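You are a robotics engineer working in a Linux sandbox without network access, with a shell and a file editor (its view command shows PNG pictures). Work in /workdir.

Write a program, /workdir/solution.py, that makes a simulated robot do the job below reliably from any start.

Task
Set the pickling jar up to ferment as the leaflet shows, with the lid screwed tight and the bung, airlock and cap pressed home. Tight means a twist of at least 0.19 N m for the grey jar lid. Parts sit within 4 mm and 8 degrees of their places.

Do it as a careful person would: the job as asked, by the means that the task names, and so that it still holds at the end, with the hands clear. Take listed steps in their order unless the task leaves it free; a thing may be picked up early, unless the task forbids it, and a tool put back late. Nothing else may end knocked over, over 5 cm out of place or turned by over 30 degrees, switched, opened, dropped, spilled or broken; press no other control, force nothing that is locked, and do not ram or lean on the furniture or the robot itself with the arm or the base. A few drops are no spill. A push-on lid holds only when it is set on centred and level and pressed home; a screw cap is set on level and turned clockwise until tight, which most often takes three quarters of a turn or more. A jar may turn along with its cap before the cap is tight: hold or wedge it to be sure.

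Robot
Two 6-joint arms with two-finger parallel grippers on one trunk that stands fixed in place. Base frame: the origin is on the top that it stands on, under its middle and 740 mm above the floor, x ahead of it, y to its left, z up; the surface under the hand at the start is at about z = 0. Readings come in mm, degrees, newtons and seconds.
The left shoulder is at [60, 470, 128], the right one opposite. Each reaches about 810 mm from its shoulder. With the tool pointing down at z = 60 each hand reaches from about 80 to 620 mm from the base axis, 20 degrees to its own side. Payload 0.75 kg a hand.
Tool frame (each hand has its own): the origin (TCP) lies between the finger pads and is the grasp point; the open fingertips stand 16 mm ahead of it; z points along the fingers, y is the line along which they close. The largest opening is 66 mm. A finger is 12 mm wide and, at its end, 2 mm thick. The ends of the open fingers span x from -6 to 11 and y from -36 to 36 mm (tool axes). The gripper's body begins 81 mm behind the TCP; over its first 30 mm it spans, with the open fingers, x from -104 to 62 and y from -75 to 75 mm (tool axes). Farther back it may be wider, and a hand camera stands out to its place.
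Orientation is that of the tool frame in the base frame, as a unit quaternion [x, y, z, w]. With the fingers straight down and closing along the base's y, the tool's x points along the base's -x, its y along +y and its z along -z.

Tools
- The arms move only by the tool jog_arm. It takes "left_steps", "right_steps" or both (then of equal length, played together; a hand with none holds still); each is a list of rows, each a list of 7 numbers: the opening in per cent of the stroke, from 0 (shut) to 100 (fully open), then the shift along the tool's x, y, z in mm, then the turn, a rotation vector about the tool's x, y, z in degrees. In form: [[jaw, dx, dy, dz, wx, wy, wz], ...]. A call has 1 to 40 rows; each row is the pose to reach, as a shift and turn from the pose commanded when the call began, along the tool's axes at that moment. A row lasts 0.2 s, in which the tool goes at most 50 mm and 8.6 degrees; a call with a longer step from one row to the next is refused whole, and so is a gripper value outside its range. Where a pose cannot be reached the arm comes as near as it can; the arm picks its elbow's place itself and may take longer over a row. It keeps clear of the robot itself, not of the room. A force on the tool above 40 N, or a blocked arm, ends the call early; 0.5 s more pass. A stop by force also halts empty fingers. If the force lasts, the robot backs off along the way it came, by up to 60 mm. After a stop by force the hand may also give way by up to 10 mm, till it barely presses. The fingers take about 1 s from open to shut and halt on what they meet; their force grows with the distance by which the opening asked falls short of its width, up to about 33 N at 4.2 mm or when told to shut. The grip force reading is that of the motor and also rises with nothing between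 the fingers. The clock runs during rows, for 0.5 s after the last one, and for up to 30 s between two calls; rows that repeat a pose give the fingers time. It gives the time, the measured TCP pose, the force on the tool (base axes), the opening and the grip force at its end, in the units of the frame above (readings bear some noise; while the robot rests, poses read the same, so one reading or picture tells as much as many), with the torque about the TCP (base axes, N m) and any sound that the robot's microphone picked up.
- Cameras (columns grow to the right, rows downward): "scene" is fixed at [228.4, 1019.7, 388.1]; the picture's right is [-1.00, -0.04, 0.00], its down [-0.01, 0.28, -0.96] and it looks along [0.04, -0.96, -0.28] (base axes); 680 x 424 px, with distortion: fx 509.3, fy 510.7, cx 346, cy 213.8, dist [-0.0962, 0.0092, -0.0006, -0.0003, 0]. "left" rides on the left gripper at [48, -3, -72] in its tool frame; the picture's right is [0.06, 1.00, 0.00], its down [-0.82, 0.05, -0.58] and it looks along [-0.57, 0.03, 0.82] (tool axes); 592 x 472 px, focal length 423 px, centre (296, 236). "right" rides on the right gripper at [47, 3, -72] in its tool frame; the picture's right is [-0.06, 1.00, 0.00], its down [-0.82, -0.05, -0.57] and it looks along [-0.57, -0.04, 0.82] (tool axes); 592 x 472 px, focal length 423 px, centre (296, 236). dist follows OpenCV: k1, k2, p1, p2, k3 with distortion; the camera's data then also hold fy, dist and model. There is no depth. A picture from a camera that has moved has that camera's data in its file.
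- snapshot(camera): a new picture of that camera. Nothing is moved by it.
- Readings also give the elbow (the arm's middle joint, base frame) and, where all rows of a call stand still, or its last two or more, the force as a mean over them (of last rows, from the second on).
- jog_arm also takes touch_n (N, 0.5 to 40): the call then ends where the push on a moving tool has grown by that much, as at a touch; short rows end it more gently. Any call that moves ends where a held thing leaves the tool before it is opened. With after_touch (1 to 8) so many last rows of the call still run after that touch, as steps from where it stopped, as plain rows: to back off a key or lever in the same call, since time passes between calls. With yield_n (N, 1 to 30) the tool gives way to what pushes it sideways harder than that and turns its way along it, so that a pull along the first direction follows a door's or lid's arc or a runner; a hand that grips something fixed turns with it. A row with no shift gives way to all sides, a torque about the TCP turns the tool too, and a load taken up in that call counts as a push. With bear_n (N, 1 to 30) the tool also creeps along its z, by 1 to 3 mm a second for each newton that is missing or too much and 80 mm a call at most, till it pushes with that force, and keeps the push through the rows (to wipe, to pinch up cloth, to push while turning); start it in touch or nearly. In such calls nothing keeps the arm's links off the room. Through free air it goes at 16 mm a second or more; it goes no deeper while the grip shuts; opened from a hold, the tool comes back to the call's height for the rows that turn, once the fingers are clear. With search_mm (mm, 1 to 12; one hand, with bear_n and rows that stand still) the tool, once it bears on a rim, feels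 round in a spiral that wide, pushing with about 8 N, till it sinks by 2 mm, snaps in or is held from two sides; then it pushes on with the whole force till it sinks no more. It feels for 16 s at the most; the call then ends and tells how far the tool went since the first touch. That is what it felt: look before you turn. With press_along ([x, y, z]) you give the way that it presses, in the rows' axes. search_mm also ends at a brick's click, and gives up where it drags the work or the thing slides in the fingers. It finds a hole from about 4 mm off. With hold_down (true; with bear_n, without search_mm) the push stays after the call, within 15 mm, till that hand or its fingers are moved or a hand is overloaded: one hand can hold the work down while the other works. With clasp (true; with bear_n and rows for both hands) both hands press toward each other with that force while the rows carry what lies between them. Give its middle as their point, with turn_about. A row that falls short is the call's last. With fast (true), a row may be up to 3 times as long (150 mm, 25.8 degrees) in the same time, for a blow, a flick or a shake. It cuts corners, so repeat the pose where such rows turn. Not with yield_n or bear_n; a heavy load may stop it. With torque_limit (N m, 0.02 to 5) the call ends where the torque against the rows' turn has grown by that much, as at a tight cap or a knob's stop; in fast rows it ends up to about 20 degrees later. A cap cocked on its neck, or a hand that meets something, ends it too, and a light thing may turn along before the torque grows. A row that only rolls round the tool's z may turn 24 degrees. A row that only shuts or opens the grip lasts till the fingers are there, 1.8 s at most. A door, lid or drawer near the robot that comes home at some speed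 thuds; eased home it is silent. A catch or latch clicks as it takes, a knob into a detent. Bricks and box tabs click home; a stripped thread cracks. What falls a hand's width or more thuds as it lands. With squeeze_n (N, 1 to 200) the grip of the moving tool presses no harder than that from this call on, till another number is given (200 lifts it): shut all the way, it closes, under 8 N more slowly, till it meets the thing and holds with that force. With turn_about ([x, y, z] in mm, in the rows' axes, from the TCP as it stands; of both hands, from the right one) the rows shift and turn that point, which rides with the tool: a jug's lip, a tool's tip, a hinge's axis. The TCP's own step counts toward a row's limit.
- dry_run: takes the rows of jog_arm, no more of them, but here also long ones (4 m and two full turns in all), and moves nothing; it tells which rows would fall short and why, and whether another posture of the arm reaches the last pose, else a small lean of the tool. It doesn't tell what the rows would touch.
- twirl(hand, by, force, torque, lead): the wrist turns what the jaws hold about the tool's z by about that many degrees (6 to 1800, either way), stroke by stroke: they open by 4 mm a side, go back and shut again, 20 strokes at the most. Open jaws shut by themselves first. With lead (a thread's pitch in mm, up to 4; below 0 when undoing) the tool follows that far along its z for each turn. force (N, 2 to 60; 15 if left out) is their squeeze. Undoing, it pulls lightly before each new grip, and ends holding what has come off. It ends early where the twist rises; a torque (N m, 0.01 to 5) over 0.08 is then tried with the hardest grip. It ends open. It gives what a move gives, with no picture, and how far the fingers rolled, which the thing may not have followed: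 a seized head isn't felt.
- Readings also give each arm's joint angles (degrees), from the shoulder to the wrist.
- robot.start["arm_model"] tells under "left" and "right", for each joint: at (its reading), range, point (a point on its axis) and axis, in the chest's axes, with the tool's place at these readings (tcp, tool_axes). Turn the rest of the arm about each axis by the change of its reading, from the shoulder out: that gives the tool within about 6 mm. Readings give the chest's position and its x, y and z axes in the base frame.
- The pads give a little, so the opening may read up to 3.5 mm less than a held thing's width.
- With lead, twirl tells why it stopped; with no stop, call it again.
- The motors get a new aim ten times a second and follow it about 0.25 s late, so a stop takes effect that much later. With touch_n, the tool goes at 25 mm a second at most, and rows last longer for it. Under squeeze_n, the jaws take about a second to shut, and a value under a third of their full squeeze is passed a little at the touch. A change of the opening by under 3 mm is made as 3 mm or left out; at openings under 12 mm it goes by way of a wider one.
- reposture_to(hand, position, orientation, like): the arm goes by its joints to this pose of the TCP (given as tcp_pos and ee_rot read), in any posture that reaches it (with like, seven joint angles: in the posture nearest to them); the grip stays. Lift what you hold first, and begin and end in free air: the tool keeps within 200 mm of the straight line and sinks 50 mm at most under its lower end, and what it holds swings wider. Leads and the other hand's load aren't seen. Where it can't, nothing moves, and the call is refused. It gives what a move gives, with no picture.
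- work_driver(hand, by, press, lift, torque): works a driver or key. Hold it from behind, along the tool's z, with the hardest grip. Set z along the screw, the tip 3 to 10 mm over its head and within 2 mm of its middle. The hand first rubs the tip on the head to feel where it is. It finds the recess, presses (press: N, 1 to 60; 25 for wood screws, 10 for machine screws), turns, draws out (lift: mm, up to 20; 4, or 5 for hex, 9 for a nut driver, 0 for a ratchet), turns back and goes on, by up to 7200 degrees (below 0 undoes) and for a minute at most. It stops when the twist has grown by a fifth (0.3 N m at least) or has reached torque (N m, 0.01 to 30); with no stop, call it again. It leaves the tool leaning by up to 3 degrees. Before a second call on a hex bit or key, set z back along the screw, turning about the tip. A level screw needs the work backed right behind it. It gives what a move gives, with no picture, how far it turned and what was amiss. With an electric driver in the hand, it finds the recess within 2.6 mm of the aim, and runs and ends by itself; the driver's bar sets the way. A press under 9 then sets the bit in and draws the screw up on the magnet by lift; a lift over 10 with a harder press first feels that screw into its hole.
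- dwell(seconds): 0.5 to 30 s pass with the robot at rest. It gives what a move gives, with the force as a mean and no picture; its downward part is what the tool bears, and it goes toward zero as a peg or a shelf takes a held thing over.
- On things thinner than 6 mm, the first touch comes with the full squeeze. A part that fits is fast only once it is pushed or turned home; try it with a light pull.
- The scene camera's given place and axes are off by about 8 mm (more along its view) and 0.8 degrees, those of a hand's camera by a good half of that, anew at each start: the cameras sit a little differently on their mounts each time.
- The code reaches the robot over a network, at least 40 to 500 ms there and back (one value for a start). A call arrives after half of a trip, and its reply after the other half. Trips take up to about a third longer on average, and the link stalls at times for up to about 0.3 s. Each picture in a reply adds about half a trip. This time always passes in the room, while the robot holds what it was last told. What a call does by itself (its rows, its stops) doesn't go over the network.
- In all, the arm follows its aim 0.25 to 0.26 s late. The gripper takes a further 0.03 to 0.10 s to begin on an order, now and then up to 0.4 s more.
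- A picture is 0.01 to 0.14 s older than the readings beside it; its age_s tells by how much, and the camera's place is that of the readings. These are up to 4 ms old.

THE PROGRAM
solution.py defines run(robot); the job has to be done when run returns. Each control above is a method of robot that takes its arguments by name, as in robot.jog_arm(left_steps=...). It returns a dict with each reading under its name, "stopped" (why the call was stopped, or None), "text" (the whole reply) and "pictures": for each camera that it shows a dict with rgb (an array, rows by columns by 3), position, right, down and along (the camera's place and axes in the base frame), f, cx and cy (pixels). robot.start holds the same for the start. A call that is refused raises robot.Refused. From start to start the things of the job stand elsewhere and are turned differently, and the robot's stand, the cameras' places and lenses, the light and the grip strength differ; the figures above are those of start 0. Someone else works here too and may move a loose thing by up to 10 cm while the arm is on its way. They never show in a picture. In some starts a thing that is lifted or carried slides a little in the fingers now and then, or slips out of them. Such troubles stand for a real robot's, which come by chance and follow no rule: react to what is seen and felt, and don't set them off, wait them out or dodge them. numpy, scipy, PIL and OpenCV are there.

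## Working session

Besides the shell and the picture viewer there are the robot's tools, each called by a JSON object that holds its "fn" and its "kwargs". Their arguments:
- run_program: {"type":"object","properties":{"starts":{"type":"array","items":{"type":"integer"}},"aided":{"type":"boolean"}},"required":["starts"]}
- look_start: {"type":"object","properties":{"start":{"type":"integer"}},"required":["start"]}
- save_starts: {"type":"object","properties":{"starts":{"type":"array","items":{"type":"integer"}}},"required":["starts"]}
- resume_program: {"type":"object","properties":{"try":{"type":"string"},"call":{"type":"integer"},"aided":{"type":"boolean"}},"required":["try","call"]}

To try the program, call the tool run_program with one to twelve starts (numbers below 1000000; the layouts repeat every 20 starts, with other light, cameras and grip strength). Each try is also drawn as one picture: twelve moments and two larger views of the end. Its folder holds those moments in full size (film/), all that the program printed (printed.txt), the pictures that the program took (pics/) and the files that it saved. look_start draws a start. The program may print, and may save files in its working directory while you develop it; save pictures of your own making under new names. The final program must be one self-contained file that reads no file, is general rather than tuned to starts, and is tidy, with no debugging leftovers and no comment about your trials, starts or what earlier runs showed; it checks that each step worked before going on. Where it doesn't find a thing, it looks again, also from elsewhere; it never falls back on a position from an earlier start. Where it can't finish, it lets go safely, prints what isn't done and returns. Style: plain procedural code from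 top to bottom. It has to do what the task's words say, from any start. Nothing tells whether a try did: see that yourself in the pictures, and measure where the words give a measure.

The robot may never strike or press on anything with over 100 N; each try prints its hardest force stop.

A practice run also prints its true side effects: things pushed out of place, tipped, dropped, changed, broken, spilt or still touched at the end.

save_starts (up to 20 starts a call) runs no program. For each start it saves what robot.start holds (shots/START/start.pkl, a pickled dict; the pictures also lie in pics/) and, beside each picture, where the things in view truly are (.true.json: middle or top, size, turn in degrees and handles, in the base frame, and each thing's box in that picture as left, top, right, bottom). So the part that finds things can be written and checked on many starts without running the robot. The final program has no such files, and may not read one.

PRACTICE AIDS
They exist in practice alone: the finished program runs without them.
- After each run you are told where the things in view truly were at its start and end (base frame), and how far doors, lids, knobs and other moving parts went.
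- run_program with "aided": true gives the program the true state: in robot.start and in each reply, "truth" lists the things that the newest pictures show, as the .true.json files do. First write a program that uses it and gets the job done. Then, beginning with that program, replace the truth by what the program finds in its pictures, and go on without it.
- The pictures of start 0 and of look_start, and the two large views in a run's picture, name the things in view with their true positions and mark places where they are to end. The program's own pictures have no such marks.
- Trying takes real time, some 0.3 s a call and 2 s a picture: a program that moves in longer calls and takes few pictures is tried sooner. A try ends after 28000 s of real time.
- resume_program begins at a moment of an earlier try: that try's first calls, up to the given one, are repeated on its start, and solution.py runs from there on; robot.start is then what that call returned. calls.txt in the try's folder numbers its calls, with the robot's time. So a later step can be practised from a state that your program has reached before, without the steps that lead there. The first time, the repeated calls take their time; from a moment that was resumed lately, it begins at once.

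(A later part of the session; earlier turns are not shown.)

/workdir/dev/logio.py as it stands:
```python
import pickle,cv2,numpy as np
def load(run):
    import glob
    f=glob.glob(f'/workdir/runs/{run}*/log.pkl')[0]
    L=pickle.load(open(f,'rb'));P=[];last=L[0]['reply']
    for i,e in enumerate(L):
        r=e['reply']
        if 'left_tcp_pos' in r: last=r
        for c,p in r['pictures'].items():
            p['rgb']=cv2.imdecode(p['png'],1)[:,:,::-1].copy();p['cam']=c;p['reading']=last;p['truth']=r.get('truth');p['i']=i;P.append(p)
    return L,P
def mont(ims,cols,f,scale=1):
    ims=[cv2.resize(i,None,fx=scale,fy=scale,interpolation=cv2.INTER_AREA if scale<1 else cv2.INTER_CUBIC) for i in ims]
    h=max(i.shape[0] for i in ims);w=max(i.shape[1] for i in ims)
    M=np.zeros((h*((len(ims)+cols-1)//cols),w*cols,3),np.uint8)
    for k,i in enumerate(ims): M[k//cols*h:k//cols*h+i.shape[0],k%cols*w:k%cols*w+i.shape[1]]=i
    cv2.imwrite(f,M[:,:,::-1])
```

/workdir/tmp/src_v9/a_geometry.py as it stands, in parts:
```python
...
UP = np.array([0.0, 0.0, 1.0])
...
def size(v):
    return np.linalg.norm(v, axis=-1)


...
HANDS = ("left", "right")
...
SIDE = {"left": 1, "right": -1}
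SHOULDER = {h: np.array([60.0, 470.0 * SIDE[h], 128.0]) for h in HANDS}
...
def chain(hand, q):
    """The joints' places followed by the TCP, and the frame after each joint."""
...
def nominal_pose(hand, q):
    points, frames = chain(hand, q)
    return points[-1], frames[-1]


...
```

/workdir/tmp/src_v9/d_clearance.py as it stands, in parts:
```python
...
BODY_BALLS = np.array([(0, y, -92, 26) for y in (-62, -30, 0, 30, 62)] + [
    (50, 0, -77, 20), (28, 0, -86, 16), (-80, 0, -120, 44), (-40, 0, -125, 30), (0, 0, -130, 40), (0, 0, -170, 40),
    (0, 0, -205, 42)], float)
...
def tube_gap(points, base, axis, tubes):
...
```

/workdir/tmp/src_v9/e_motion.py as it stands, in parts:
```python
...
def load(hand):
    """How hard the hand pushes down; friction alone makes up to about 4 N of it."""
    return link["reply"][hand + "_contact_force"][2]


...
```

```bash
cd /workdir && cat > dev/t_fold.py <<'E'
exec(open('/workdir/dev/lib.py').read())
import glob
bad=[];good=[]
for f in sorted(glob.glob('/workdir/runs/0[12]*_start*/dev.pkl')):
    try: d=pickle.load(open(f,'rb'))
    except Exception: continue
    for i,e in enumerate(d['log']):
        r=e['reply']
        keys=[k for k in r if 'out of reach' in k]
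        for h in HANDS:
            if h+'_joint angles' not in r: continue
            m=-SIDE[h];q=np.array(r[h+'_joint angles'])[[0,1,3,4,5,6]]*[m,1,1,m,1,m]
            if h+'_steps' not in e['args']: continue
            pts=chain(h,q)[0]
            row=(f.split('/')[-2],i,h[0],np.round(q),np.round(np.array(r[h+'_tcp_pos'])),round(float(size((pts[-1]-SHOULDER[h])[:2]))),round(float(size((pts[4]-SHOULDER[h])[:2]))),round(float(pts[4][2])))
            if keys: bad.append(row+(keys[0][:30],str(r[keys[0]])[:120]))
            elif q[2]>140: good.append(row)
for b in bad: print('BAD',*b)
seen=set()
for g in sorted(good,key=lambda g:-g[3][2]):
    k=(g[0],round(g[3][2]/3))
    if k in seen: continue
    seen.add(k);print('ok ',*g)
    if len(seen)>40: break
E
python3 dev/t_fold.py 2>&1 | cut -c1-290
```

```text
BAD 015_start62 288 r [ 20.  -7. 150.  42.  63.  36.] [ 164. -305.   42.] 195 205 195 right hand out of reach, appro row 2 (row 2: the arm would meet the robot's body; short by 9.0 mm and 0.0 degrees)
BAD 015_start63 170 l [-28. -19. 152.  -3.  46. 105.] [217. 378.  26.] 181 178 226 left hand out of reach, approa row 5 (row 5: the arm would meet the robot's body; short by 4.0 mm and 0.0 degrees)
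BAD 015_start63 171 l [-28. -19. 152.  -3.  46. 105.] [216. 379.  26.] 181 178 226 left hand out of reach, approa row 1 (row 1: the arm would meet the robot's body; short by 4.0 mm and 1.0 degrees)
BAD 016_start89 55 l [ -55.  -29.  158.  -44.   30. -107.] [135. 242.  66.] 240 140 231 left hand out of reach, approa row 2 (row 2: the arm would meet the robot's body; short by 8.0 mm and 0.0 degrees)
BAD 016_start89 57 l [ -56.  -29.  158.  -44.   29. -106.] [133. 242.  64.] 240 140 229 left hand out of reach, approa row 10 (row 10: the arm would meet the robot's body; short by 5.0 mm and 0.0 degrees)
BAD 016_start89 61 l [ -85.  -40.  157.  -11.   38. -172.] [ 56. 260.  83.] 210 121 261 left hand out of reach, approa row 4 (row 4: joint 6 at its end (1 is at the shoulder); short by 10.0 mm and 1.0 degrees)
BAD 016_start89 82 l [ 18. -12.  71. -18. 126.  99.] [298. 495. 395.] 239 255 587 left hand out of reach, approa row 2 (row 2: joint 5 at its end (1 is at the shoulder); short by 19.0 mm and 0.0 degrees)
BAD 016_start89 85 l [ 18. -12.  71. -18. 126.  99.] [299. 496. 396.] 240 255 588 left hand out of reach, approa row 1 (row 1: joint 5 at its end (1 is at the shoulder); short by 36.0 mm and 0.0 degrees)
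BAD 016_start89 88 l [ 18. -12.  70. -18. 126.  99.] [299. 497. 396.] 241 255 589 left hand out of reach, approa row 1 (row 1: joint 5 at its end (1 is at the shoulder); short by 36.0 mm and 0.0 degrees)
BAD 016_start89 91 l [ 18. -12.  70. -18. 126.  99.] [299. 497. 396.] 241 255 589 left hand out of reach, approa row 1 (row 1: joint 5 at its end (1 is at the shoulder); short by 36.0 mm and 0.0 degrees)
BAD 016_start89 94 l [ 19. -11.  70. -18. 126.  99.] [300. 498. 398.] 242 256 590 left hand out of reach, approa row 1 (row 1: joint 5 at its end (1 is at the shoulder); short by 36.0 mm and 0.0 degrees)
BAD 016_start89 97 l [ 19. -11.  70. -18. 126.  99.] [300. 498. 399.] 242 256 591 left hand out of reach, approa row 1 (row 1: joint 5 at its end (1 is at the shoulder); short by 37.0 mm and 0.0 degrees)
BAD 016_start89 100 l [ 19. -11.  69. -18. 126.  99.] [301. 499. 400.] 242 255 592 left hand out of reach, approa row 1 (row 1: joint 5 at its end (1 is at the shoulder); short by 38.0 mm and 0.0 degrees)
BAD 016_start89 116 l [ 19. -11.  69. -18. 126.  99.] [302. 500. 400.] 244 256 593 left hand out of reach, approa row 1 (row 1: joint 5 at its end (1 is at the shoulder); short by 38.0 mm and 0.0 degrees)
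BAD 016_start89 119 l [ 19. -11.  69. -18. 126. 100.] [303. 500. 401.] 244 256 593 left hand out of reach, approa row 1 (row 1: joint 5 at its end (1 is at the shoulder); short by 38.0 mm and 0.0 degrees)
BAD 016_start89 122 l [ 19. -11.  68. -18. 126. 100.] [303. 502. 402.] 245 256 594 left hand out of reach, approa row 1 (row 1: joint 5 at its end (1 is at the shoulder); short by 38.0 mm and 0.0 degrees)
BAD 016_start89 125 l [ 19. -11.  68. -18. 126. 100.] [304. 503. 402.] 246 256 595 left hand out of reach, approa row 1 (row 1: joint 5 at its end (1 is at the shoulder); short by 39.0 mm and 0.0 degrees)
BAD 016_start89 128 l [ 20. -10.  68. -18. 126. 100.] [305. 503. 403.] 247 257 595 left hand out of reach, approa row 1 (row 1: joint 5 at its end (1 is at the shoulder); short by 40.0 mm and 0.0 degrees)
BAD 016_start89 131 l [ 20. -10.  67. -18. 126. 100.] [306. 504. 404.] 248 257 597 left hand out of reach, approa row 1 (row 1: joint 5 at its end (1 is at the shoulder); short by 40.0 mm and 1.0 degrees)
BAD 016_start89 137 l [ 20. -10.  67. -18. 126. 100.] [306. 506. 406.] 249 258 598 left hand out of reach, approa row 1 (row 1: joint 5 at its end (1 is at the shoulder); short by 45.0 mm and 2.0 degrees)
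BAD 021_start201 59 l [-32. -23. 152.   1.  52. 134.] [206. 383.  40.] 170 172 240 left hand out of reach, approa row 3 (row 3: the arm would meet the robot's body; short by 6.0 mm and 0.0 degrees)
BAD 021_start201 111 l [-31. -23. 151.   1.  53. -46.] [205. 384.  43.] 168 172 242 left hand out of reach, approa row 7 (row 7: the arm would meet the robot's body; short by 4.0 mm and 0.0 degrees)
BAD 021_start201 163 l [-31. -27. 150.   1.  58. -91.] [205. 384.  61.] 169 170 261 left hand out of reach, approa row 7 (row 7: the arm would meet the robot's body; short by 9.0 mm and 0.0 degrees)
BAD 021_start201 208 l [-78. -48. 102.   2. 125. -61.] [ 80. 410. 348.] 63 62 547 left hand out of reach, approa row 1 (row 1: joint 5 at its end (1 is at the shoulder); short by 8.0 mm and 0.0 degrees)
BAD 021_start201 210 l [-78. -47. 102.   2. 126. -61.] [ 80. 408. 351.] 65 65 550 left hand out of reach, approa row 1 (row 1: joint 5 at its end (1 is at the shoulder); short by 42.0 mm and 3.0 degrees)
BAD 021_start201 212 l [-78. -47. 101.   2. 126. -60.] [ 80. 408. 351.] 65 64 551 left hand out of reach, approa row 1 (row 1: joint 5 at its end (1 is at the shoulder); short by 19.0 mm and 7.0 degrees)
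BAD 021_start201 215 l [-105.  -47.  102.    2.  126.  -87.] [ 50. 405. 348.] 65 67 548 left hand out of reach, approa row 3 (row 3: joint 5 at its end (1 is at the shoulder); short by 17.0 mm and 5.0 degrees)
BAD 021_start201 217 l [-157.  -41.   96.    2.  126. -130.] [-23. 427. 364.] 93 96 564 left hand out of reach, approa row 8 (row 8: joint 5 at its end (1 is at the shoulder); short by 25.0 mm and 7.0 degrees)
BAD 021_start201 218 l [-159.  -39.   95.    2.  126. -130.] [-30. 428. 369.] 99 102 569 left hand out of reach, approa row 1 (row 1: joint 5 at its end (1 is at the shoulder); short by 30.0 mm and 5.0 degrees)
BAD 021_start201 219 l [-161.  -39.   94.    2.  126. -132.] [-32. 431. 369.] 100 103 569 left hand out of reach, approa row 1 (row 1: joint 5 at its end (1 is at the shoulder); short by 16.0 mm and 3.0 degrees)
BAD 028_start260 75 l [-46. -18. 150.   4.  54.  42.] [184. 356.  34.] 168 187 232 left hand out of reach, approa row 4 (row 4: the arm would meet the robot's body; short by 9.0 mm and 0.0 degrees)
BAD 028_start260 96 l [-38. -17. 150.  -5.  53. -34.] [185. 355.  29.] 170 190 227 left hand out of reach, approa row 4 (row 4: the arm would meet the robot's body; short by 3.0 mm and 0.0 degrees)
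BAD 028_start261 84 l [-36. -20. 150.   5.  56.  36.] [202. 383.  41.] 166 184 240 left hand out of reach, approa row 2 (row 2: the arm would meet the robot's body; short by 4.0 mm and 0.0 degrees)
BAD 028_start261 105 l [-16. -15. 147. -12.  61. 141.] [206. 389.  42.] 167 203 234 left hand out of reach, approa row 2 (row 2: the arm would meet the robot's body; short by 6.0 mm and 0.0 degrees)
ok  016_start89 53 l [ -55.  -31.  158.  -41.   32. -110.] [136. 246.  71.] 237 138 236
ok  015_start60 85 l [-41. -23. 157.  -1.  43.   6.] [183. 359.  22.] 166 154 221
ok  016_start89 62 l [ -85.  -40.  157.  -11.   37. -172.] [ 55. 260.  82.] 210 121 260
ok  021_start220 81 l [-39. -23. 157.  -4.  43.  24.] [183. 358.  21.] 166 155 220
ok  013_start40 80 l [-42. -23. 156.  -1.  43.   4.] [183. 357.  22.] 166 156 221
ok  013_start40 78 l [-41. -30. 154.  -1.  52.   5.] [183. 359.  51.] 165 151 250
ok  015_start60 83 l [-41. -29. 154.  -1.  52.   5.] [181. 359.  47.] 164 152 247
ok  015_start67 310 r [ 50. -25. 154.   3.  42. -12.] [ 180. -315.   42.] 196 161 239
ok  021_start220 78 l [-40. -29. 154.  -3.  52.  23.] [183. 359.  49.] 165 153 248
ok  023_start201 58 l [-32. -19. 154.   1.  47. -31.] [204. 384.  21.] 168 173 220
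ok  028_start261 59 l [-32. -19. 154.   1.  47. -31.] [204. 382.  22.] 168 172 221
ok  015_start61 110 l [-31. -19. 153.   1.  48.  29.] [206. 383.  23.] 169 175 222
ok  017_start63 186 l [-27. -18. 153.  -4.  45. 105.] [217. 379.  22.] 181 177 221
ok  023_start227 349 r [ 47. -24. 153.   7.  42. -34.] [ 182. -315.   41.] 197 165 238
ok  015_start63 172 l [-28. -19. 152.  -3.  46. 105.] [216. 379.  26.] 181 178 226
ok  015_start68 72 l [-78. -17. 152.  -0.  42. 131.] [ 97. 281.  22.] 193 182 222
ok  017_start68 99 l [-79. -17. 152.   0.  42.  10.] [ 97. 281.  22.] 192 182 221
ok  019_start63 181 l [-28. -18. 152.  -3.  45. 105.] [217. 378.  24.] 182 179 223
ok  019_start64 32 l [-26. -20. 152.  -5.  42.  40.] [232. 374.  30.] 197 177 229
ok  021_start201 60 l [-32. -23. 152.   1.  52. 134.] [204. 383.  41.] 168 172 240
ok  021_start224 32 l [-26. -20. 152.  -4.  42.  40.] [230. 375.  30.] 195 176 229
ok  023_start223 187 l [-28. -18. 152.  -3.  45.  29.] [217. 378.  24.] 182 179 223
ok  023_start228 80 l [-79. -17. 152.  -1.  42.  41.] [ 96. 281.  23.] 192 182 222
ok  013_start40 84 l [-42. -31. 151.  -1.  56.   4.] [184. 357.  65.] 168 157 264
ok  015_start60 89 l [-41. -31. 151.  -2.  56.   6.] [185. 356.  67.] 169 157 266
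ok  015_start67 308 r [ 50. -31. 151.   3.  50. -12.] [ 178. -319.   70.] 191 156 266
ok  019_start63 288 r [ 29. -22. 151.   6.  40. -38.] [ 240. -355.   43.] 213 177 238
ok  021_start201 112 l [-31. -24. 151.   1.  54. -46.] [204. 385.  46.] 167 172 245
ok  023_start223 295 r [ 30. -22. 151.   6.  40. -39.] [ 238. -353.   42.] 213 176 238
ok  023_start227 347 r [ 46. -30. 151.   6.  50. -33.] [ 180. -320.   66.] 192 160 263
ok  024_start233 233 r [ 96. -18. 151.  -2.  46. -11.] [  45. -283.   28.] 188 185 228
ok  028_start261 129 l [-29. -17. 151.  -2.  51. -26.] [202. 384.  22.] 165 184 221
ok  013_start42 74 l [-22. -14. 150.   7.  39. -76.] [263. 406.  20.] 213 195 218
ok  015_start61 108 l [-32. -24. 150.   1.  55.  29.] [206. 382.  50.] 170 176 249
ok  015_start62 308 r [  24.  -10.  150.   38.   60. -138.] [ 162. -307.   42.] 192 198 205
ok  015_start63 168 l [-28. -23. 150.  -3.  52. 105.] [217. 378.  48.] 182 179 248
ok  017_start63 183 l [-28. -23. 150.  -3.  52. 105.] [217. 378.  50.] 182 178 249
ok  017_start68 73 l [-28. -34. 150.  -1.  52.   1.] [230. 376.  86.] 195 151 280
ok  017_start70 292 r [ 60. -55. 150.  41.  40. -48.] [ 102. -226.  217.] 247 87 325
ok  019_start64 30 l [-26. -25. 150.  -4.  50.  39.] [230. 376.  57.] 194 174 255
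ok  023_start201 55 l [-32. -24. 150.   1.  55. -32.] [205. 383.  48.] 169 174 248
```

```bash
cd /workdir && cat > dev/t_fold2.py <<'E'
exec(open('/workdir/dev/lib.py').read())
import glob,os
if not os.path.exists('/workdir/tmp/fold.pkl'):
    rows=[]
    for f in sorted(glob.glob('/workdir/runs/0[12]*_start*/dev.pkl')):
        try: d=pickle.load(open(f,'rb'))
        except Exception: continue
        for i,e in enumerate(d['log']):
            r=e['reply']
            keys=[k for k in r if 'out of reach' in k]
            for h in HANDS:
                if h+'_joint angles' not in r or h+'_steps' not in e['args']: continue
                m=-SIDE[h];q=np.array(r[h+'_joint angles'])[[0,1,3,4,5,6]]*[m,1,1,m,1,m]
                bad=bool(keys) and "body" in str(r[keys[0]])
                if bad or q[2]>138 and not keys: rows.append((f.split('/')[-2],i,h,q,bad))
    pickle.dump(rows,open('/workdir/tmp/fold.pkl','wb'))
rows=pickle.load(open('/workdir/tmp/fold.pkl','rb'))
out=[]
for run,i,h,q,bad in rows:
    p,f=nominal_pose(h,q)
    c=p+BODY_BALLS[:,:3]@f.T
    g=tube_gap(c,SHOULDER[h]*[1,1,0],UP,[(-99,100,0,150)])-BODY_BALLS[:,3]
    s=(SHOULDER[h]-p)@f
    out.append((g.min(),run,i,h[0],np.round(q),int(g.argmin()),np.round(s),'BAD' if bad else ''))
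for o in sorted(out,key=lambda o:o[0]):
    if o[0]<20 or o[-1]: print(round(o[0],1),*o[1:])
E
python3 dev/t_fold2.py 2>&1 | cut -c1-200 | head -90
```

```text
-43.2 016_start89 60 l [ -81.  -34.  156.  -14.   31. -167.] 7 [-175.   -1. -155.] 
-40.2 016_start89 62 l [ -85.  -40.  157.  -11.   37. -172.] 7 [-167.   -9. -135.] 
-40.2 016_start89 63 l [ -85.  -40.  157.  -11.   37. -172.] 7 [-167.  -10. -135.] 
-29.8 016_start89 59 l [ -74.  -32.  155.  -22.   30. -150.] 7 [-183.   29. -162.] 
-26.4 016_start89 58 l [ -65.  -32.  156.  -32.   31. -129.] 7 [-169.   63. -164.] 
-21.1 016_start89 53 l [ -55.  -31.  158.  -41.   32. -110.] 7 [-149.   87. -172.] 
-18.7 016_start89 57 l [ -56.  -29.  158.  -44.   29. -106.] 7 [-148.   88. -180.] BAD
-18.4 016_start89 55 l [ -55.  -29.  158.  -44.   30. -107.] 7 [-148.   88. -178.] BAD
-18.3 021_start201 163 l [-31. -27. 150.   1.  58. -91.] 4 [ -0. 169. -66.] BAD
-17.6 021_start201 168 l [-31. -29. 150.   1.  59. -90.] 4 [  2. 166. -63.] 
-17.6 021_start201 169 l [-31. -29. 150.   1.  59. -90.] 4 [  2. 166. -63.] 
-17.4 021_start201 164 l [-31. -28. 150.   1.  58. -90.] 4 [  2. 168. -64.] 
-17.3 021_start201 189 l [-32. -28. 149.   1.  58.  88.] 0 [   1. -169.  -64.] 
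-17.0 021_start201 195 l [-31. -29. 150.   1.  59.  89.] 0 [   0. -166.  -63.] 
-17.0 021_start201 165 l [-31. -29. 150.   1.  59. -90.] 4 [  1. 166. -63.] 
-16.5 021_start201 194 l [-31. -29. 150.   1.  59.  89.] 0 [   0. -166.  -63.] 
-16.1 021_start201 190 l [-32. -29. 149.   1.  59.  88.] 0 [   1. -167.  -62.] 
-15.9 021_start201 192 l [-32. -30. 150.   1.  59.  88.] 0 [   2. -166.  -63.] 
-15.8 021_start201 167 l [-31. -29. 150.   1.  59. -90.] 4 [  2. 166. -62.] 
-15.8 021_start201 166 l [-32. -29. 149.   1.  59. -91.] 4 [  1. 167. -62.] 
-15.8 021_start201 191 l [-32. -30. 150.   1.  59.  88.] 0 [   1. -167.  -63.] 
-15.3 021_start201 193 l [-31. -30. 150.   1.  59.  89.] 0 [   0. -167.  -63.] 
-14.4 021_start201 65 l [-32. -24. 152.   1.  52. 133.] 7 [-118. -121.  -85.] 
-14.3 021_start201 60 l [-32. -23. 152.   1.  52. 134.] 7 [-119. -121.  -85.] 
-14.2 021_start201 62 l [-32. -24. 152.   1.  52. 134.] 7 [-120. -120.  -85.] 
-14.1 021_start201 61 l [-32. -23. 152.   1.  52. 134.] 7 [-120. -121.  -84.] 
-13.9 021_start201 64 l [-32. -24. 152.   1.  52. 133.] 7 [-119. -121.  -85.] 
-13.8 021_start201 63 l [-32. -24. 152.   1.  52. 134.] 7 [-119. -121.  -84.] 
-13.8 021_start201 59 l [-32. -23. 152.   1.  52. 134.] 7 [-120. -122.  -87.] BAD
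-10.4 015_start60 83 l [-41. -29. 154.  -1.  52.   5.] 5 [159. -11. -90.] 
-9.9 013_start40 78 l [-41. -30. 154.  -1.  52.   5.] 5 [159. -10. -89.] 
-9.2 021_start201 57 l [-32. -25. 150.   1.  55. 134.] 7 [-120. -121.  -76.] 
-8.6 015_start60 85 l [-41. -23. 157.  -1.  43.   6.] 5 [ 159.  -12. -116.] 
-8.1 015_start60 86 l [-41. -23. 157.  -1.  43.   6.] 5 [ 159.  -12. -117.] 
-7.5 013_start40 80 l [-42. -23. 156.  -1.  43.   4.] 5 [ 160.   -9. -115.] 
-7.5 021_start201 161 l [-31. -29. 148.   1.  62. -92.] 4 [ -2. 169. -52.] 
-7.3 013_start40 81 l [-42. -23. 156.  -1.  43.   4.] 5 [ 160.   -9. -116.] 
-7.1 015_start63 173 l [-28. -19. 152.  -3.  46. 105.] 0 [ -35. -176. -105.] 
-7.1 015_start63 174 l [-28. -19. 152.  -3.  46. 105.] 0 [ -35. -176. -105.] 
-7.1 015_start63 175 l [-28. -19. 152.  -3.  46. 105.] 0 [ -35. -175. -105.] 
-7.0 017_start63 186 l [-27. -18. 153.  -4.  45. 105.] 0 [ -35. -175. -109.] 
-7.0 015_start60 87 l [-41. -23. 156.  -2.  43.   6.] 5 [ 160.  -12. -117.] 
-6.8 019_start63 179 l [-28. -24. 150.  -3.  53. 105.] 0 [ -34. -176.  -81.] 
-6.7 015_start63 170 l [-28. -19. 152.  -3.  46. 105.] 0 [ -35. -176. -105.] BAD
-6.7 015_start63 171 l [-28. -19. 152.  -3.  46. 105.] 0 [ -35. -176. -105.] BAD
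-6.7 015_start63 172 l [-28. -19. 152.  -3.  46. 105.] 0 [ -35. -176. -105.] 
-6.4 017_start63 187 l [-27. -18. 152.  -4.  45. 105.] 0 [ -35. -176. -108.] 
-6.4 013_start40 84 l [-42. -31. 151.  -1.  56.   4.] 5 [164.  -9. -72.] 
-5.9 017_start63 183 l [-28. -23. 150.  -3.  52. 105.] 0 [ -35. -177.  -82.] 
-5.9 017_start63 188 l [-28. -18. 152.  -4.  45. 105.] 0 [ -35. -177. -107.] 
-5.8 019_start63 182 l [-28. -18. 152.  -3.  45. 105.] 0 [ -35. -177. -108.] 
-5.7 021_start220 83 l [-40. -31. 152.  -2.  56.  22.] 5 [152. -53. -73.] 
-5.6 015_start60 88 l [-41. -23. 156.  -2.  43.   6.] 5 [ 161.  -12. -117.] 
-5.6 015_start63 168 l [-28. -23. 150.  -3.  52. 105.] 0 [ -35. -177.  -83.] 
-5.6 013_start40 82 l [-42. -22. 156.  -1.  43.   4.] 5 [ 162.   -9. -116.] 
-5.6 019_start63 181 l [-28. -18. 152.  -3.  45. 105.] 0 [ -35. -177. -107.] 
-5.5 017_start63 185 l [-27. -18. 152.  -4.  45. 105.] 0 [ -36. -177. -108.] 
-5.4 015_start60 81 l [-41. -35. 149.  -1.  63.   6.] 5 [160. -11. -49.] 
-5.3 015_start60 89 l [-41. -31. 151.  -2.  56.   6.] 5 [165. -13. -72.] 
-5.2 021_start220 78 l [-40. -29. 154.  -3.  52.  23.] 5 [151. -54. -89.] 
-5.0 013_start40 83 l [-41. -22. 156.  -1.  43.   5.] 5 [ 163.  -10. -116.] 
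-4.9 013_start40 76 l [-41. -36. 149.  -1.  63.   5.] 5 [160.  -9. -50.] 
-4.9 017_start63 189 l [-27. -26. 147.  -3.  58. 104.] 0 [ -33. -177.  -63.] 
-4.8 019_start63 183 l [-27. -26. 147.  -3.  58. 104.] 0 [ -34. -177.  -63.] 
-4.0 021_start220 82 l [-39. -23. 157.  -4.  43.  24.] 5 [ 151.  -54. -117.] 
-4.0 021_start220 81 l [-39. -23. 157.  -4.  43.  24.] 5 [ 151.  -54. -117.] 
-3.8 021_start220 80 l [-40. -23. 156.  -4.  43.  23.] 5 [ 152.  -52. -116.] 
-2.6 021_start220 76 l [-40. -35. 149.  -2.  63.  22.] 5 [153. -53. -51.] 
-1.7 015_start62 309 r [  24.  -11.  150.   37.   61. -137.] 4 [-18. 185. -93.] 
-1.3 015_start62 308 r [  24.  -10.  150.   38.   60. -138.] 4 [-17. 186. -98.] 
-1.1 021_start201 91 l [-32. -23. 152.   1.  52.  -1.] 5 [169.   1. -85.] 
-1.0 015_start62 357 r [ 20.  -7. 150.  41.  64.  37.] 0 [  26. -185.  -94.] 
-1.0 015_start63 176 l [-27. -27. 146.  -3.  60. 104.] 0 [ -34. -177.  -56.] 
-0.8 015_start62 377 r [  24.  -10.  150.   38.   60. -137.] 4 [-18. 186. -96.] 
-0.7 021_start201 87 l [-32. -23. 152.   1.  53.  -1.] 5 [169.   1. -84.] 
-0.7 021_start201 88 l [-32. -23. 152.   1.  53.  -1.] 5 [169.   1. -84.] 
-0.6 021_start201 90 l [-32. -23. 152.   1.  52.  -1.] 5 [170.   1. -85.] 
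-0.5 021_start201 89 l [-32. -23. 152.   1.  53.  -1.] 5 [170.   1. -84.] 
-0.4 015_start62 358 r [ 20.  -7. 149.  40.  64.  37.] 0 [  27. -186.  -90.] 
-0.3 021_start201 86 l [-32. -23. 152.   1.  52.  -1.] 5 [170.   1. -84.] 
-0.2 015_start62 378 r [  24.  -11.  149.   37.   61. -137.] 4 [-19. 187. -91.] 
0.5 015_start62 306 r [  20.  -14.  147.   35.   67. -136.] 4 [-18. 186. -71.] 
0.8 015_start62 313 r [  26.  -10.  149.   37.   61. -136.] 4 [-17. 188. -92.] 
0.8 015_start62 314 r [  26.  -10.  149.   37.   61. -136.] 4 [-17. 188. -92.] 
0.9 015_start62 359 r [ 21.  -7. 149.  39.  64.  38.] 0 [  27. -187.  -88.] 
1.0 015_start62 310 r [  25.  -11.  149.   37.   61. -136.] 4 [-18. 188. -92.] 
1.0 021_start201 83 l [-32. -27. 148.   1.  60.  -1.] 5 [171.   2. -59.] 
1.0 021_start201 85 l [-31. -23. 152.   1.  52.  -1.] 5 [171.   1. -85.] 
1.1 015_start62 289 r [ 21.  -7. 149.  40.  64.  37.] 0 [  27. -187.  -92.] 
1.1 015_start62 286 r [ 20.  -7. 149.  41.  64.  36.] 0 [  27. -187.  -95.] 
```

{"fn": "run_program", "kwargs": {"starts": [268,269,270,271,272,273,274,275,276,277]}}

```text
start 268: the program ran to its end; ended at 522 s after 372 calls; force stops 0; side effects: none; picture: runs/029_start268/film.png
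truly, at the start (base frame, mm): pickling jar middle [329.0, 168.0, 63.0], turned 155.0 degrees; white press plate middle [112.0, 155.0, 18.0], turned -106.0 degrees; stoneware weight middle [106.0, 290.0, 8.0], turned -62.0 degrees; stoneware weight middle [265.0, 352.0, 8.0], turned -149.0 degrees; green batch collar middle [279.0, -10.0, 8.0], turned -65.0 degrees; blue float middle [114.0, 64.0, 17.0], turned 36.0 degrees; grey jar lid middle [518.0, 48.0, 25.0], turned -137.0 degrees; orange rubber bung middle [454.0, -122.0, 12.0], turned -109.0 degrees; clear airlock middle [141.0, -246.0, 18.0], turned 25.0 degrees; red airlock cap middle [237.0, -177.0, 8.0], turned -24.0 degrees; leaflet middle [603.0, 407.0, 133.0], turned -91.0 degrees
truly, at the end (base frame, mm): pickling jar middle [330.0, 169.0, 63.0], turned 155.0 degrees; white press plate middle [330.0, 167.0, 106.0], turned -76.0 degrees; stoneware weight middle [330.0, 167.0, 100.0], turned -164.0 degrees; green batch collar middle [330.0, 169.0, 138.0], turned -50.0 degrees; blue float middle [329.0, 169.0, 209.0], turned 75.0 degrees; grey jar lid middle [330.0, 169.0, 135.0], turned 27.0 degrees; orange rubber bung middle [330.0, 169.0, 161.0], turned -62.0 degrees; clear airlock middle [330.0, 169.0, 192.0], turned -117.0 degrees; red airlock cap middle [330.0, 169.0, 226.0], turned 4.0 degrees; leaflet middle [603.0, 407.0, 133.0], turned -91.0 degrees
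The fermenter is set up.

start 269: the program ran to its end; ended at 608 s after 354 calls; force stops 0; side effects: none; picture: runs/029_start269/film.png
truly, at the start (base frame, mm): pickling jar middle [300.0, 46.0, 63.0], turned -93.0 degrees; white press plate middle [298.0, 202.0, 18.0], turned 101.0 degrees; stoneware weight middle [399.0, 260.0, 8.0], turned -120.0 degrees; stoneware weight middle [436.0, 97.0, 8.0], turned -171.0 degrees; green batch collar middle [463.0, 391.0, 8.0], turned 22.0 degrees; blue float middle [569.0, 72.0, 17.0], turned -8.0 degrees; grey jar lid middle [178.0, -265.0, 25.0], turned 12.0 degrees; orange rubber bung middle [284.0, -103.0, 12.0], turned -11.0 degrees; clear airlock middle [503.0, -67.0, 18.0], turned 169.0 degrees; red airlock cap middle [349.0, -214.0, 8.0], turned 108.0 degrees; leaflet middle [640.0, 394.0, 133.0], turned -89.0 degrees
truly, at the end (base frame, mm): pickling jar middle [299.0, 46.0, 63.0], turned -94.0 degrees; white press plate middle [300.0, 46.0, 106.0], turned 86.0 degrees; stoneware weight middle [299.0, 47.0, 100.0], turned 174.0 degrees; green batch collar middle [299.0, 47.0, 138.0], turned -23.0 degrees; blue float middle [299.0, 45.0, 209.0], turned -38.0 degrees; grey jar lid middle [299.0, 46.0, 135.0], turned 162.0 degrees; orange rubber bung middle [299.0, 46.0, 161.0], turned -11.0 degrees; clear airlock middle [299.0, 46.0, 192.0], turned -52.0 degrees; red airlock cap middle [299.0, 46.0, 226.0], turned 4.0 degrees; leaflet middle [640.0, 394.0, 133.0], turned -89.0 degrees
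The fermenter is set up.

start 270: the program ran to its end; ended at 633 s after 376 calls; force stops 0; side effects: none; picture: runs/029_start270/film.png
truly, at the start (base frame, mm): pickling jar middle [102.0, -219.0, 63.0], turned -12.0 degrees; white press plate middle [248.0, -5.0, 18.0], turned 115.0 degrees; stoneware weight middle [375.0, 114.0, 8.0], turned 28.0 degrees; stoneware weight middle [462.0, 105.0, 8.0], turned 56.0 degrees; green batch collar middle [284.0, -206.0, 8.0], turned -116.0 degrees; blue float middle [298.0, -112.0, 17.0], turned -135.0 degrees; grey jar lid middle [498.0, -125.0, 25.0], turned 124.0 degrees; orange rubber bung middle [323.0, -279.0, 12.0], turned 3.0 degrees; clear airlock middle [490.0, -395.0, 18.0], turned 59.0 degrees; red airlock cap middle [502.0, -272.0, 8.0], turned 118.0 degrees
truly, at the end (base frame, mm): pickling jar middle [101.0, -219.0, 63.0], turned -12.0 degrees; white press plate middle [102.0, -219.0, 106.0], turned 130.0 degrees; stoneware weight middle [101.0, -218.0, 100.0], turned 29.0 degrees; green batch collar middle [101.0, -219.0, 138.0], turned -85.0 degrees; blue float middle [101.0, -221.0, 209.0], turned -99.0 degrees; grey jar lid middle [101.0, -219.0, 135.0], turned -5.0 degrees; orange rubber bung middle [101.0, -219.0, 161.0], turned 45.0 degrees; clear airlock middle [101.0, -219.0, 192.0], turned -93.0 degrees; red airlock cap middle [101.0, -219.0, 226.0], turned 178.0 degrees
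The fermenter is set up.

start 271: the program ran to its end; ended at 563 s after 390 calls; force stops 0; side effects: none; picture: runs/029_start271/film.png
truly, at the start (base frame, mm): pickling jar middle [157.0, -80.0, 63.0], turned 75.0 degrees; white press plate middle [326.0, 31.0, 18.0], turned -64.0 degrees; stoneware weight middle [186.0, 259.0, 8.0], turned 126.0 degrees; stoneware weight middle [476.0, 160.0, 8.0], turned -83.0 degrees; green batch collar middle [456.0, -33.0, 8.0], turned 46.0 degrees; blue float middle [257.0, -225.0, 17.0], turned -29.0 degrees; grey jar lid middle [398.0, -267.0, 25.0], turned 106.0 degrees; clear airlock middle [193.0, 70.0, 18.0], turned -18.0 degrees; red airlock cap middle [608.0, -150.0, 8.0], turned 157.0 degrees; leaflet middle [649.0, 331.0, 133.0], turned -90.0 degrees
truly, at the end (base frame, mm): pickling jar middle [158.0, -81.0, 63.0], turned 74.0 degrees; white press plate middle [158.0, -81.0, 106.0], turned -98.0 degrees; stoneware weight middle [158.0, -81.0, 100.0], turned 122.0 degrees; green batch collar middle [158.0, -81.0, 138.0], turned 75.0 degrees; blue float middle [157.0, -82.0, 209.0], turned 5.0 degrees; grey jar lid middle [158.0, -81.0, 135.0], turned -31.0 degrees; orange rubber bung middle [158.0, -81.0, 161.0], turned 93.0 degrees; clear airlock middle [158.0, -81.0, 192.0], turned 120.0 degrees; red airlock cap middle [158.0, -81.0, 226.0], turned -159.0 degrees; leaflet middle [649.0, 331.0, 133.0], turned -90.0 degrees
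bung: the bung is not where it was
The fermenter is set up.

start 272: the program ran to its end; ended at 608 s after 391 calls; force stops 0; side effects: none; picture: runs/029_start272/film.png
truly, at the start (base frame, mm): pickling jar middle [277.0, -4.0, 63.0], turned -21.0 degrees; white press plate middle [403.0, 256.0, 18.0], turned -123.0 degrees; stoneware weight middle [238.0, 138.0, 8.0], turned -23.0 degrees; stoneware weight middle [346.0, 127.0, 8.0], turned 8.0 degrees; green batch collar middle [289.0, 245.0, 8.0], turned -24.0 degrees; blue float middle [449.0, -68.0, 17.0], turned -125.0 degrees; grey jar lid middle [183.0, -211.0, 25.0], turned 78.0 degrees; orange rubber bung middle [584.0, -296.0, 12.0], turned -74.0 degrees; clear airlock middle [473.0, 18.0, 18.0], turned 134.0 degrees; red airlock cap middle [528.0, -168.0, 8.0], turned -168.0 degrees; leaflet middle [598.0, 172.0, 133.0], turned -86.0 degrees
truly, at the end (base frame, mm): pickling jar middle [276.0, -5.0, 63.0], turned -20.0 degrees; white press plate middle [278.0, -5.0, 106.0], turned -153.0 degrees; stoneware weight middle [279.0, -5.0, 100.0], turned 34.0 degrees; green batch collar middle [276.0, -6.0, 138.0], turned -39.0 degrees; blue float middle [276.0, -6.0, 209.0], turned -108.0 degrees; grey jar lid middle [276.0, -5.0, 135.0], turned -116.0 degrees; orange rubber bung middle [276.0, -5.0, 161.0], turned -35.0 degrees; clear airlock middle [276.0, -5.0, 192.0], turned -166.0 degrees; red airlock cap middle [276.0, -5.0, 226.0], turned -141.0 degrees
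first weight: the first weight is not where it was
The fermenter is set up.

start 273: the program ran to its end; ended at 636 s after 388 calls; force stops 0; side effects: none; picture: runs/029_start273/film.png
truly, at the start (base frame, mm): pickling jar middle [151.0, 33.0, 63.0], turned 155.0 degrees; white press plate middle [155.0, 230.0, 18.0], turned 168.0 degrees; stoneware weight middle [24.0, 240.0, 8.0], turned 117.0 degrees; stoneware weight middle [267.0, 299.0, 8.0], turned 114.0 degrees; green batch collar middle [362.0, 95.0, 8.0], turned -21.0 degrees; blue float middle [306.0, -354.0, 17.0], turned 171.0 degrees; grey jar lid middle [158.0, -149.0, 25.0], turned -95.0 degrees; orange rubber bung middle [22.0, -268.0, 12.0], turned -43.0 degrees; clear airlock middle [178.0, -273.0, 18.0], turned 69.0 degrees; red airlock cap middle [411.0, -242.0, 8.0], turned -70.0 degrees; leaflet middle [552.0, 343.0, 133.0], turned -90.0 degrees
truly, at the end (base frame, mm): pickling jar middle [149.0, 34.0, 63.0], turned 153.0 degrees; white press plate middle [149.0, 32.0, 106.0], turned 167.0 degrees; stoneware weight middle [148.0, 32.0, 100.0], turned 85.0 degrees; green batch collar middle [149.0, 34.0, 138.0], turned -51.0 degrees; blue float middle [151.0, 33.0, 209.0], turned -160.0 degrees; grey jar lid middle [149.0, 34.0, 135.0], turned 83.0 degrees; orange rubber bung middle [149.0, 34.0, 161.0], turned -63.0 degrees; clear airlock middle [149.0, 34.0, 192.0], turned -158.0 degrees; red airlock cap middle [149.0, 34.0, 226.0], turned -24.0 degrees; leaflet middle [552.0, 343.0, 133.0], turned -90.0 degrees
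airlock: the airlock is not where it was
The fermenter is set up.

start 274: the program ran to its end; ended at 606 s after 379 calls; force stops 0; side effects: none; picture: runs/029_start274/film.png
truly, at the start (base frame, mm): pickling jar middle [296.0, 101.0, 63.0], turned -159.0 degrees; white press plate middle [338.0, 379.0, 18.0], turned 152.0 degrees; stoneware weight middle [113.0, 207.0, 8.0], turned -41.0 degrees; stoneware weight middle [441.0, 265.0, 8.0], turned -53.0 degrees; green batch collar middle [151.0, 28.0, 8.0], turned -19.0 degrees; blue float middle [186.0, -297.0, 17.0], turned -39.0 degrees; grey jar lid middle [158.0, -175.0, 25.0], turned 31.0 degrees; orange rubber bung middle [470.0, 82.0, 12.0], turned 165.0 degrees; clear airlock middle [350.0, -29.0, 18.0], turned -22.0 degrees; red airlock cap middle [261.0, -71.0, 8.0], turned 1.0 degrees; leaflet middle [596.0, 350.0, 133.0], turned -88.0 degrees
truly, at the end (base frame, mm): pickling jar middle [296.0, 101.0, 63.0], turned -160.0 degrees; white press plate middle [297.0, 100.0, 106.0], turned 107.0 degrees; stoneware weight middle [296.0, 99.0, 100.0], turned -84.0 degrees; green batch collar middle [296.0, 101.0, 138.0], turned -4.0 degrees; blue float middle [297.0, 102.0, 209.0], turned 21.0 degrees; grey jar lid middle [296.0, 101.0, 135.0], turned -134.0 degrees; orange rubber bung middle [296.0, 101.0, 161.0], turned 150.0 degrees; clear airlock middle [296.0, 101.0, 192.0], turned -148.0 degrees; red airlock cap middle [296.0, 101.0, 226.0], turned 16.0 degrees; leaflet middle [596.0, 350.0, 133.0], turned -88.0 degrees
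The fermenter is set up.

start 275: the program ran to its end; ended at 915 s after 479 calls; force stops 2, the hardest at 40 N; side effects: none; picture: runs/029_start275/film.png
truly, at the start (base frame, mm): pickling jar middle [407.0, 117.0, 63.0], turned 93.0 degrees; white press plate middle [183.0, 189.0, 18.0], turned 69.0 degrees; stoneware weight middle [213.0, 77.0, 8.0], turned 154.0 degrees; stoneware weight middle [256.0, 390.0, 8.0], turned -21.0 degrees; green batch collar middle [255.0, 304.0, 8.0], turned 6.0 degrees; blue float middle [547.0, -96.0, 17.0], turned 34.0 degrees; grey jar lid middle [285.0, -316.0, 25.0], turned -138.0 degrees; orange rubber bung middle [102.0, -38.0, 12.0], turned -148.0 degrees; clear airlock middle [306.0, 43.0, 18.0], turned -92.0 degrees; red airlock cap middle [276.0, -167.0, 8.0], turned -138.0 degrees; leaflet middle [591.0, 316.0, 133.0], turned -92.0 degrees
truly, at the end (base frame, mm): pickling jar middle [407.0, 117.0, 63.0], turned 93.0 degrees; white press plate middle [408.0, 116.0, 106.0], turned 84.0 degrees; stoneware weight middle [409.0, 115.0, 100.0], turned -53.0 degrees; green batch collar middle [408.0, 118.0, 138.0], turned 6.0 degrees; blue float middle [407.0, 116.0, 209.0], turned 95.0 degrees; grey jar lid middle [407.0, 117.0, 135.0], turned 103.0 degrees; orange rubber bung middle [407.0, 117.0, 161.0], turned -101.0 degrees; clear airlock middle [407.0, 117.0, 192.0], turned -155.0 degrees; red airlock cap middle [407.0, 117.0, 226.0], turned -108.0 degrees; leaflet middle [591.0, 316.0, 133.0], turned -92.0 degrees
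bung: the bung has not snapped in
bung: the bung has not snapped in
The fermenter is set up.

start 276: the program ran to its end; ended at 730 s after 349 calls; force stops 0; side effects: none; picture: runs/029_start276/film.png
truly, at the start (base frame, mm): pickling jar middle [324.0, 17.0, 63.0], turned 12.0 degrees; white press plate middle [311.0, 211.0, 18.0], turned -122.0 degrees; stoneware weight middle [140.0, 141.0, 8.0], turned 128.0 degrees; stoneware weight middle [202.0, 277.0, 8.0], turned 147.0 degrees; green batch collar middle [475.0, 215.0, 8.0], turned 30.0 degrees; blue float middle [535.0, -16.0, 17.0], turned 165.0 degrees; grey jar lid middle [178.0, -193.0, 25.0], turned 7.0 degrees; orange rubber bung middle [321.0, -194.0, 12.0], turned 6.0 degrees; clear airlock middle [447.0, -320.0, 18.0], turned 100.0 degrees; red airlock cap middle [405.0, -371.0, 8.0], turned 144.0 degrees; leaflet middle [649.0, 327.0, 133.0], turned -92.0 degrees
truly, at the end (base frame, mm): pickling jar middle [324.0, 18.0, 63.0], turned 12.0 degrees; white press plate middle [324.0, 18.0, 106.0], turned -135.0 degrees; stoneware weight middle [324.0, 18.0, 100.0], turned 147.0 degrees; green batch collar middle [325.0, 18.0, 138.0], turned 1.0 degrees; blue float middle [323.0, 19.0, 209.0], turned -176.0 degrees; grey jar lid middle [324.0, 18.0, 135.0], turned 154.0 degrees; orange rubber bung middle [324.0, 18.0, 161.0], turned 24.0 degrees; clear airlock middle [324.0, 18.0, 192.0], turned -89.0 degrees; red airlock cap middle [324.0, 18.0, 226.0], turned -110.0 degrees; leaflet middle [649.0, 327.0, 133.0], turned -92.0 degrees
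The fermenter is set up.

start 277: the program ran to its end; ended at 624 s after 425 calls; force stops 0; side effects: none; picture: runs/029_start277/film.png
truly, at the start (base frame, mm): pickling jar middle [330.0, 99.0, 63.0], turned -163.0 degrees; white press plate middle [145.0, 105.0, 18.0], turned 178.0 degrees; stoneware weight middle [59.0, 211.0, 8.0], turned 17.0 degrees; stoneware weight middle [333.0, 320.0, 8.0], turned 172.0 degrees; green batch collar middle [505.0, 90.0, 8.0], turned -49.0 degrees; blue float middle [514.0, -113.0, 17.0], turned -104.0 degrees; grey jar lid middle [200.0, -65.0, 25.0], turned 97.0 degrees; orange rubber bung middle [358.0, -49.0, 12.0], turned -76.0 degrees; clear airlock middle [398.0, -311.0, 18.0], turned -27.0 degrees; red airlock cap middle [455.0, -366.0, 8.0], turned 27.0 degrees; leaflet middle [533.0, 422.0, 133.0], turned -89.0 degrees
truly, at the end (base frame, mm): pickling jar middle [329.0, 100.0, 63.0], turned -164.0 degrees; white press plate middle [331.0, 99.0, 106.0], turned -167.0 degrees; stoneware weight middle [330.0, 100.0, 100.0], turned 155.0 degrees; green batch collar middle [330.0, 98.0, 138.0], turned -63.0 degrees; blue float middle [329.0, 100.0, 209.0], turned -50.0 degrees; grey jar lid middle [329.0, 100.0, 135.0], turned -69.0 degrees; orange rubber bung middle [329.0, 100.0, 161.0], turned -69.0 degrees; clear airlock middle [329.0, 100.0, 192.0], turned -136.0 degrees; red airlock cap middle [329.0, 100.0, 226.0], turned 117.0 degrees; leaflet middle [533.0, 422.0, 133.0], turned -89.0 degrees
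float: the float is not where it was
The fermenter is set up.
```

```bash
cd /workdir && md5sum solution.py runs/029_start268/solution.py && ls runs/029_start275 runs/029_start275/film && python3 -c "
from PIL import Image
print(Image.open('runs/029_start275/film.png').size)" && cat dev/lastpics.py && for s in 268 269 270 271 272 273 274 275 276 277; do echo == $s; cat runs/029_start$s/printed.txt; done
```

```text
6bf2c32a222e46d725de009a66c209e2  solution.py
6bf2c32a222e46d725de009a66c209e2  runs/029_start268/solution.py
runs/029_start275:
calls.txt
film
film.png
pics
printed.txt
solution.py

runs/029_start275/film:
00_0s.png
01_70s.png
02_94s.png
03_131s.png
04_164s.png
05_235s.png
06_292s.png
07_408s.png
08_511s.png
09_699s.png
10_820s.png
11_915s.png
(1280, 1000)
import sys,glob,cv2,numpy as np,os
fs=sorted(glob.glob(f'/workdir/runs/{sys.argv[1]}/pics/*.png'),key=lambda f:int(os.path.basename(f).split('_')[0]))
lo,hi=int(sys.argv[2]),int(sys.argv[3]);ims=[]
for f in fs:
    n=int(os.path.basename(f).split('_')[0])
    if lo<=n<=hi and 'scene' not in f:
        im=cv2.resize(cv2.imread(f),(395,315),interpolation=cv2.INTER_AREA);cv2.putText(im,os.path.basename(f)[:-4],(5,20),0,.6,(0,255,255),2);ims.append(im)
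while len(ims)%4: ims.append(0*ims[0])
cv2.imwrite('/workdir/tmp/show.png',np.vstack([np.hstack(ims[i:i+4]) for i in range(0,len(ims),4)]))
== 268
The fermenter is set up.
== 269
The fermenter is set up.
== 270
The fermenter is set up.
== 271
bung: the bung is not where it was
The fermenter is set up.
== 272
first weight: the first weight is not where it was
The fermenter is set up.
== 273
airlock: the airlock is not where it was
The fermenter is set up.
== 274
The fermenter is set up.
== 275
bung: the bung has not snapped in
bung: the bung has not snapped in
The fermenter is set up.
== 276
The fermenter is set up.
== 277
float: the float is not where it was
The fermenter is set up.
```

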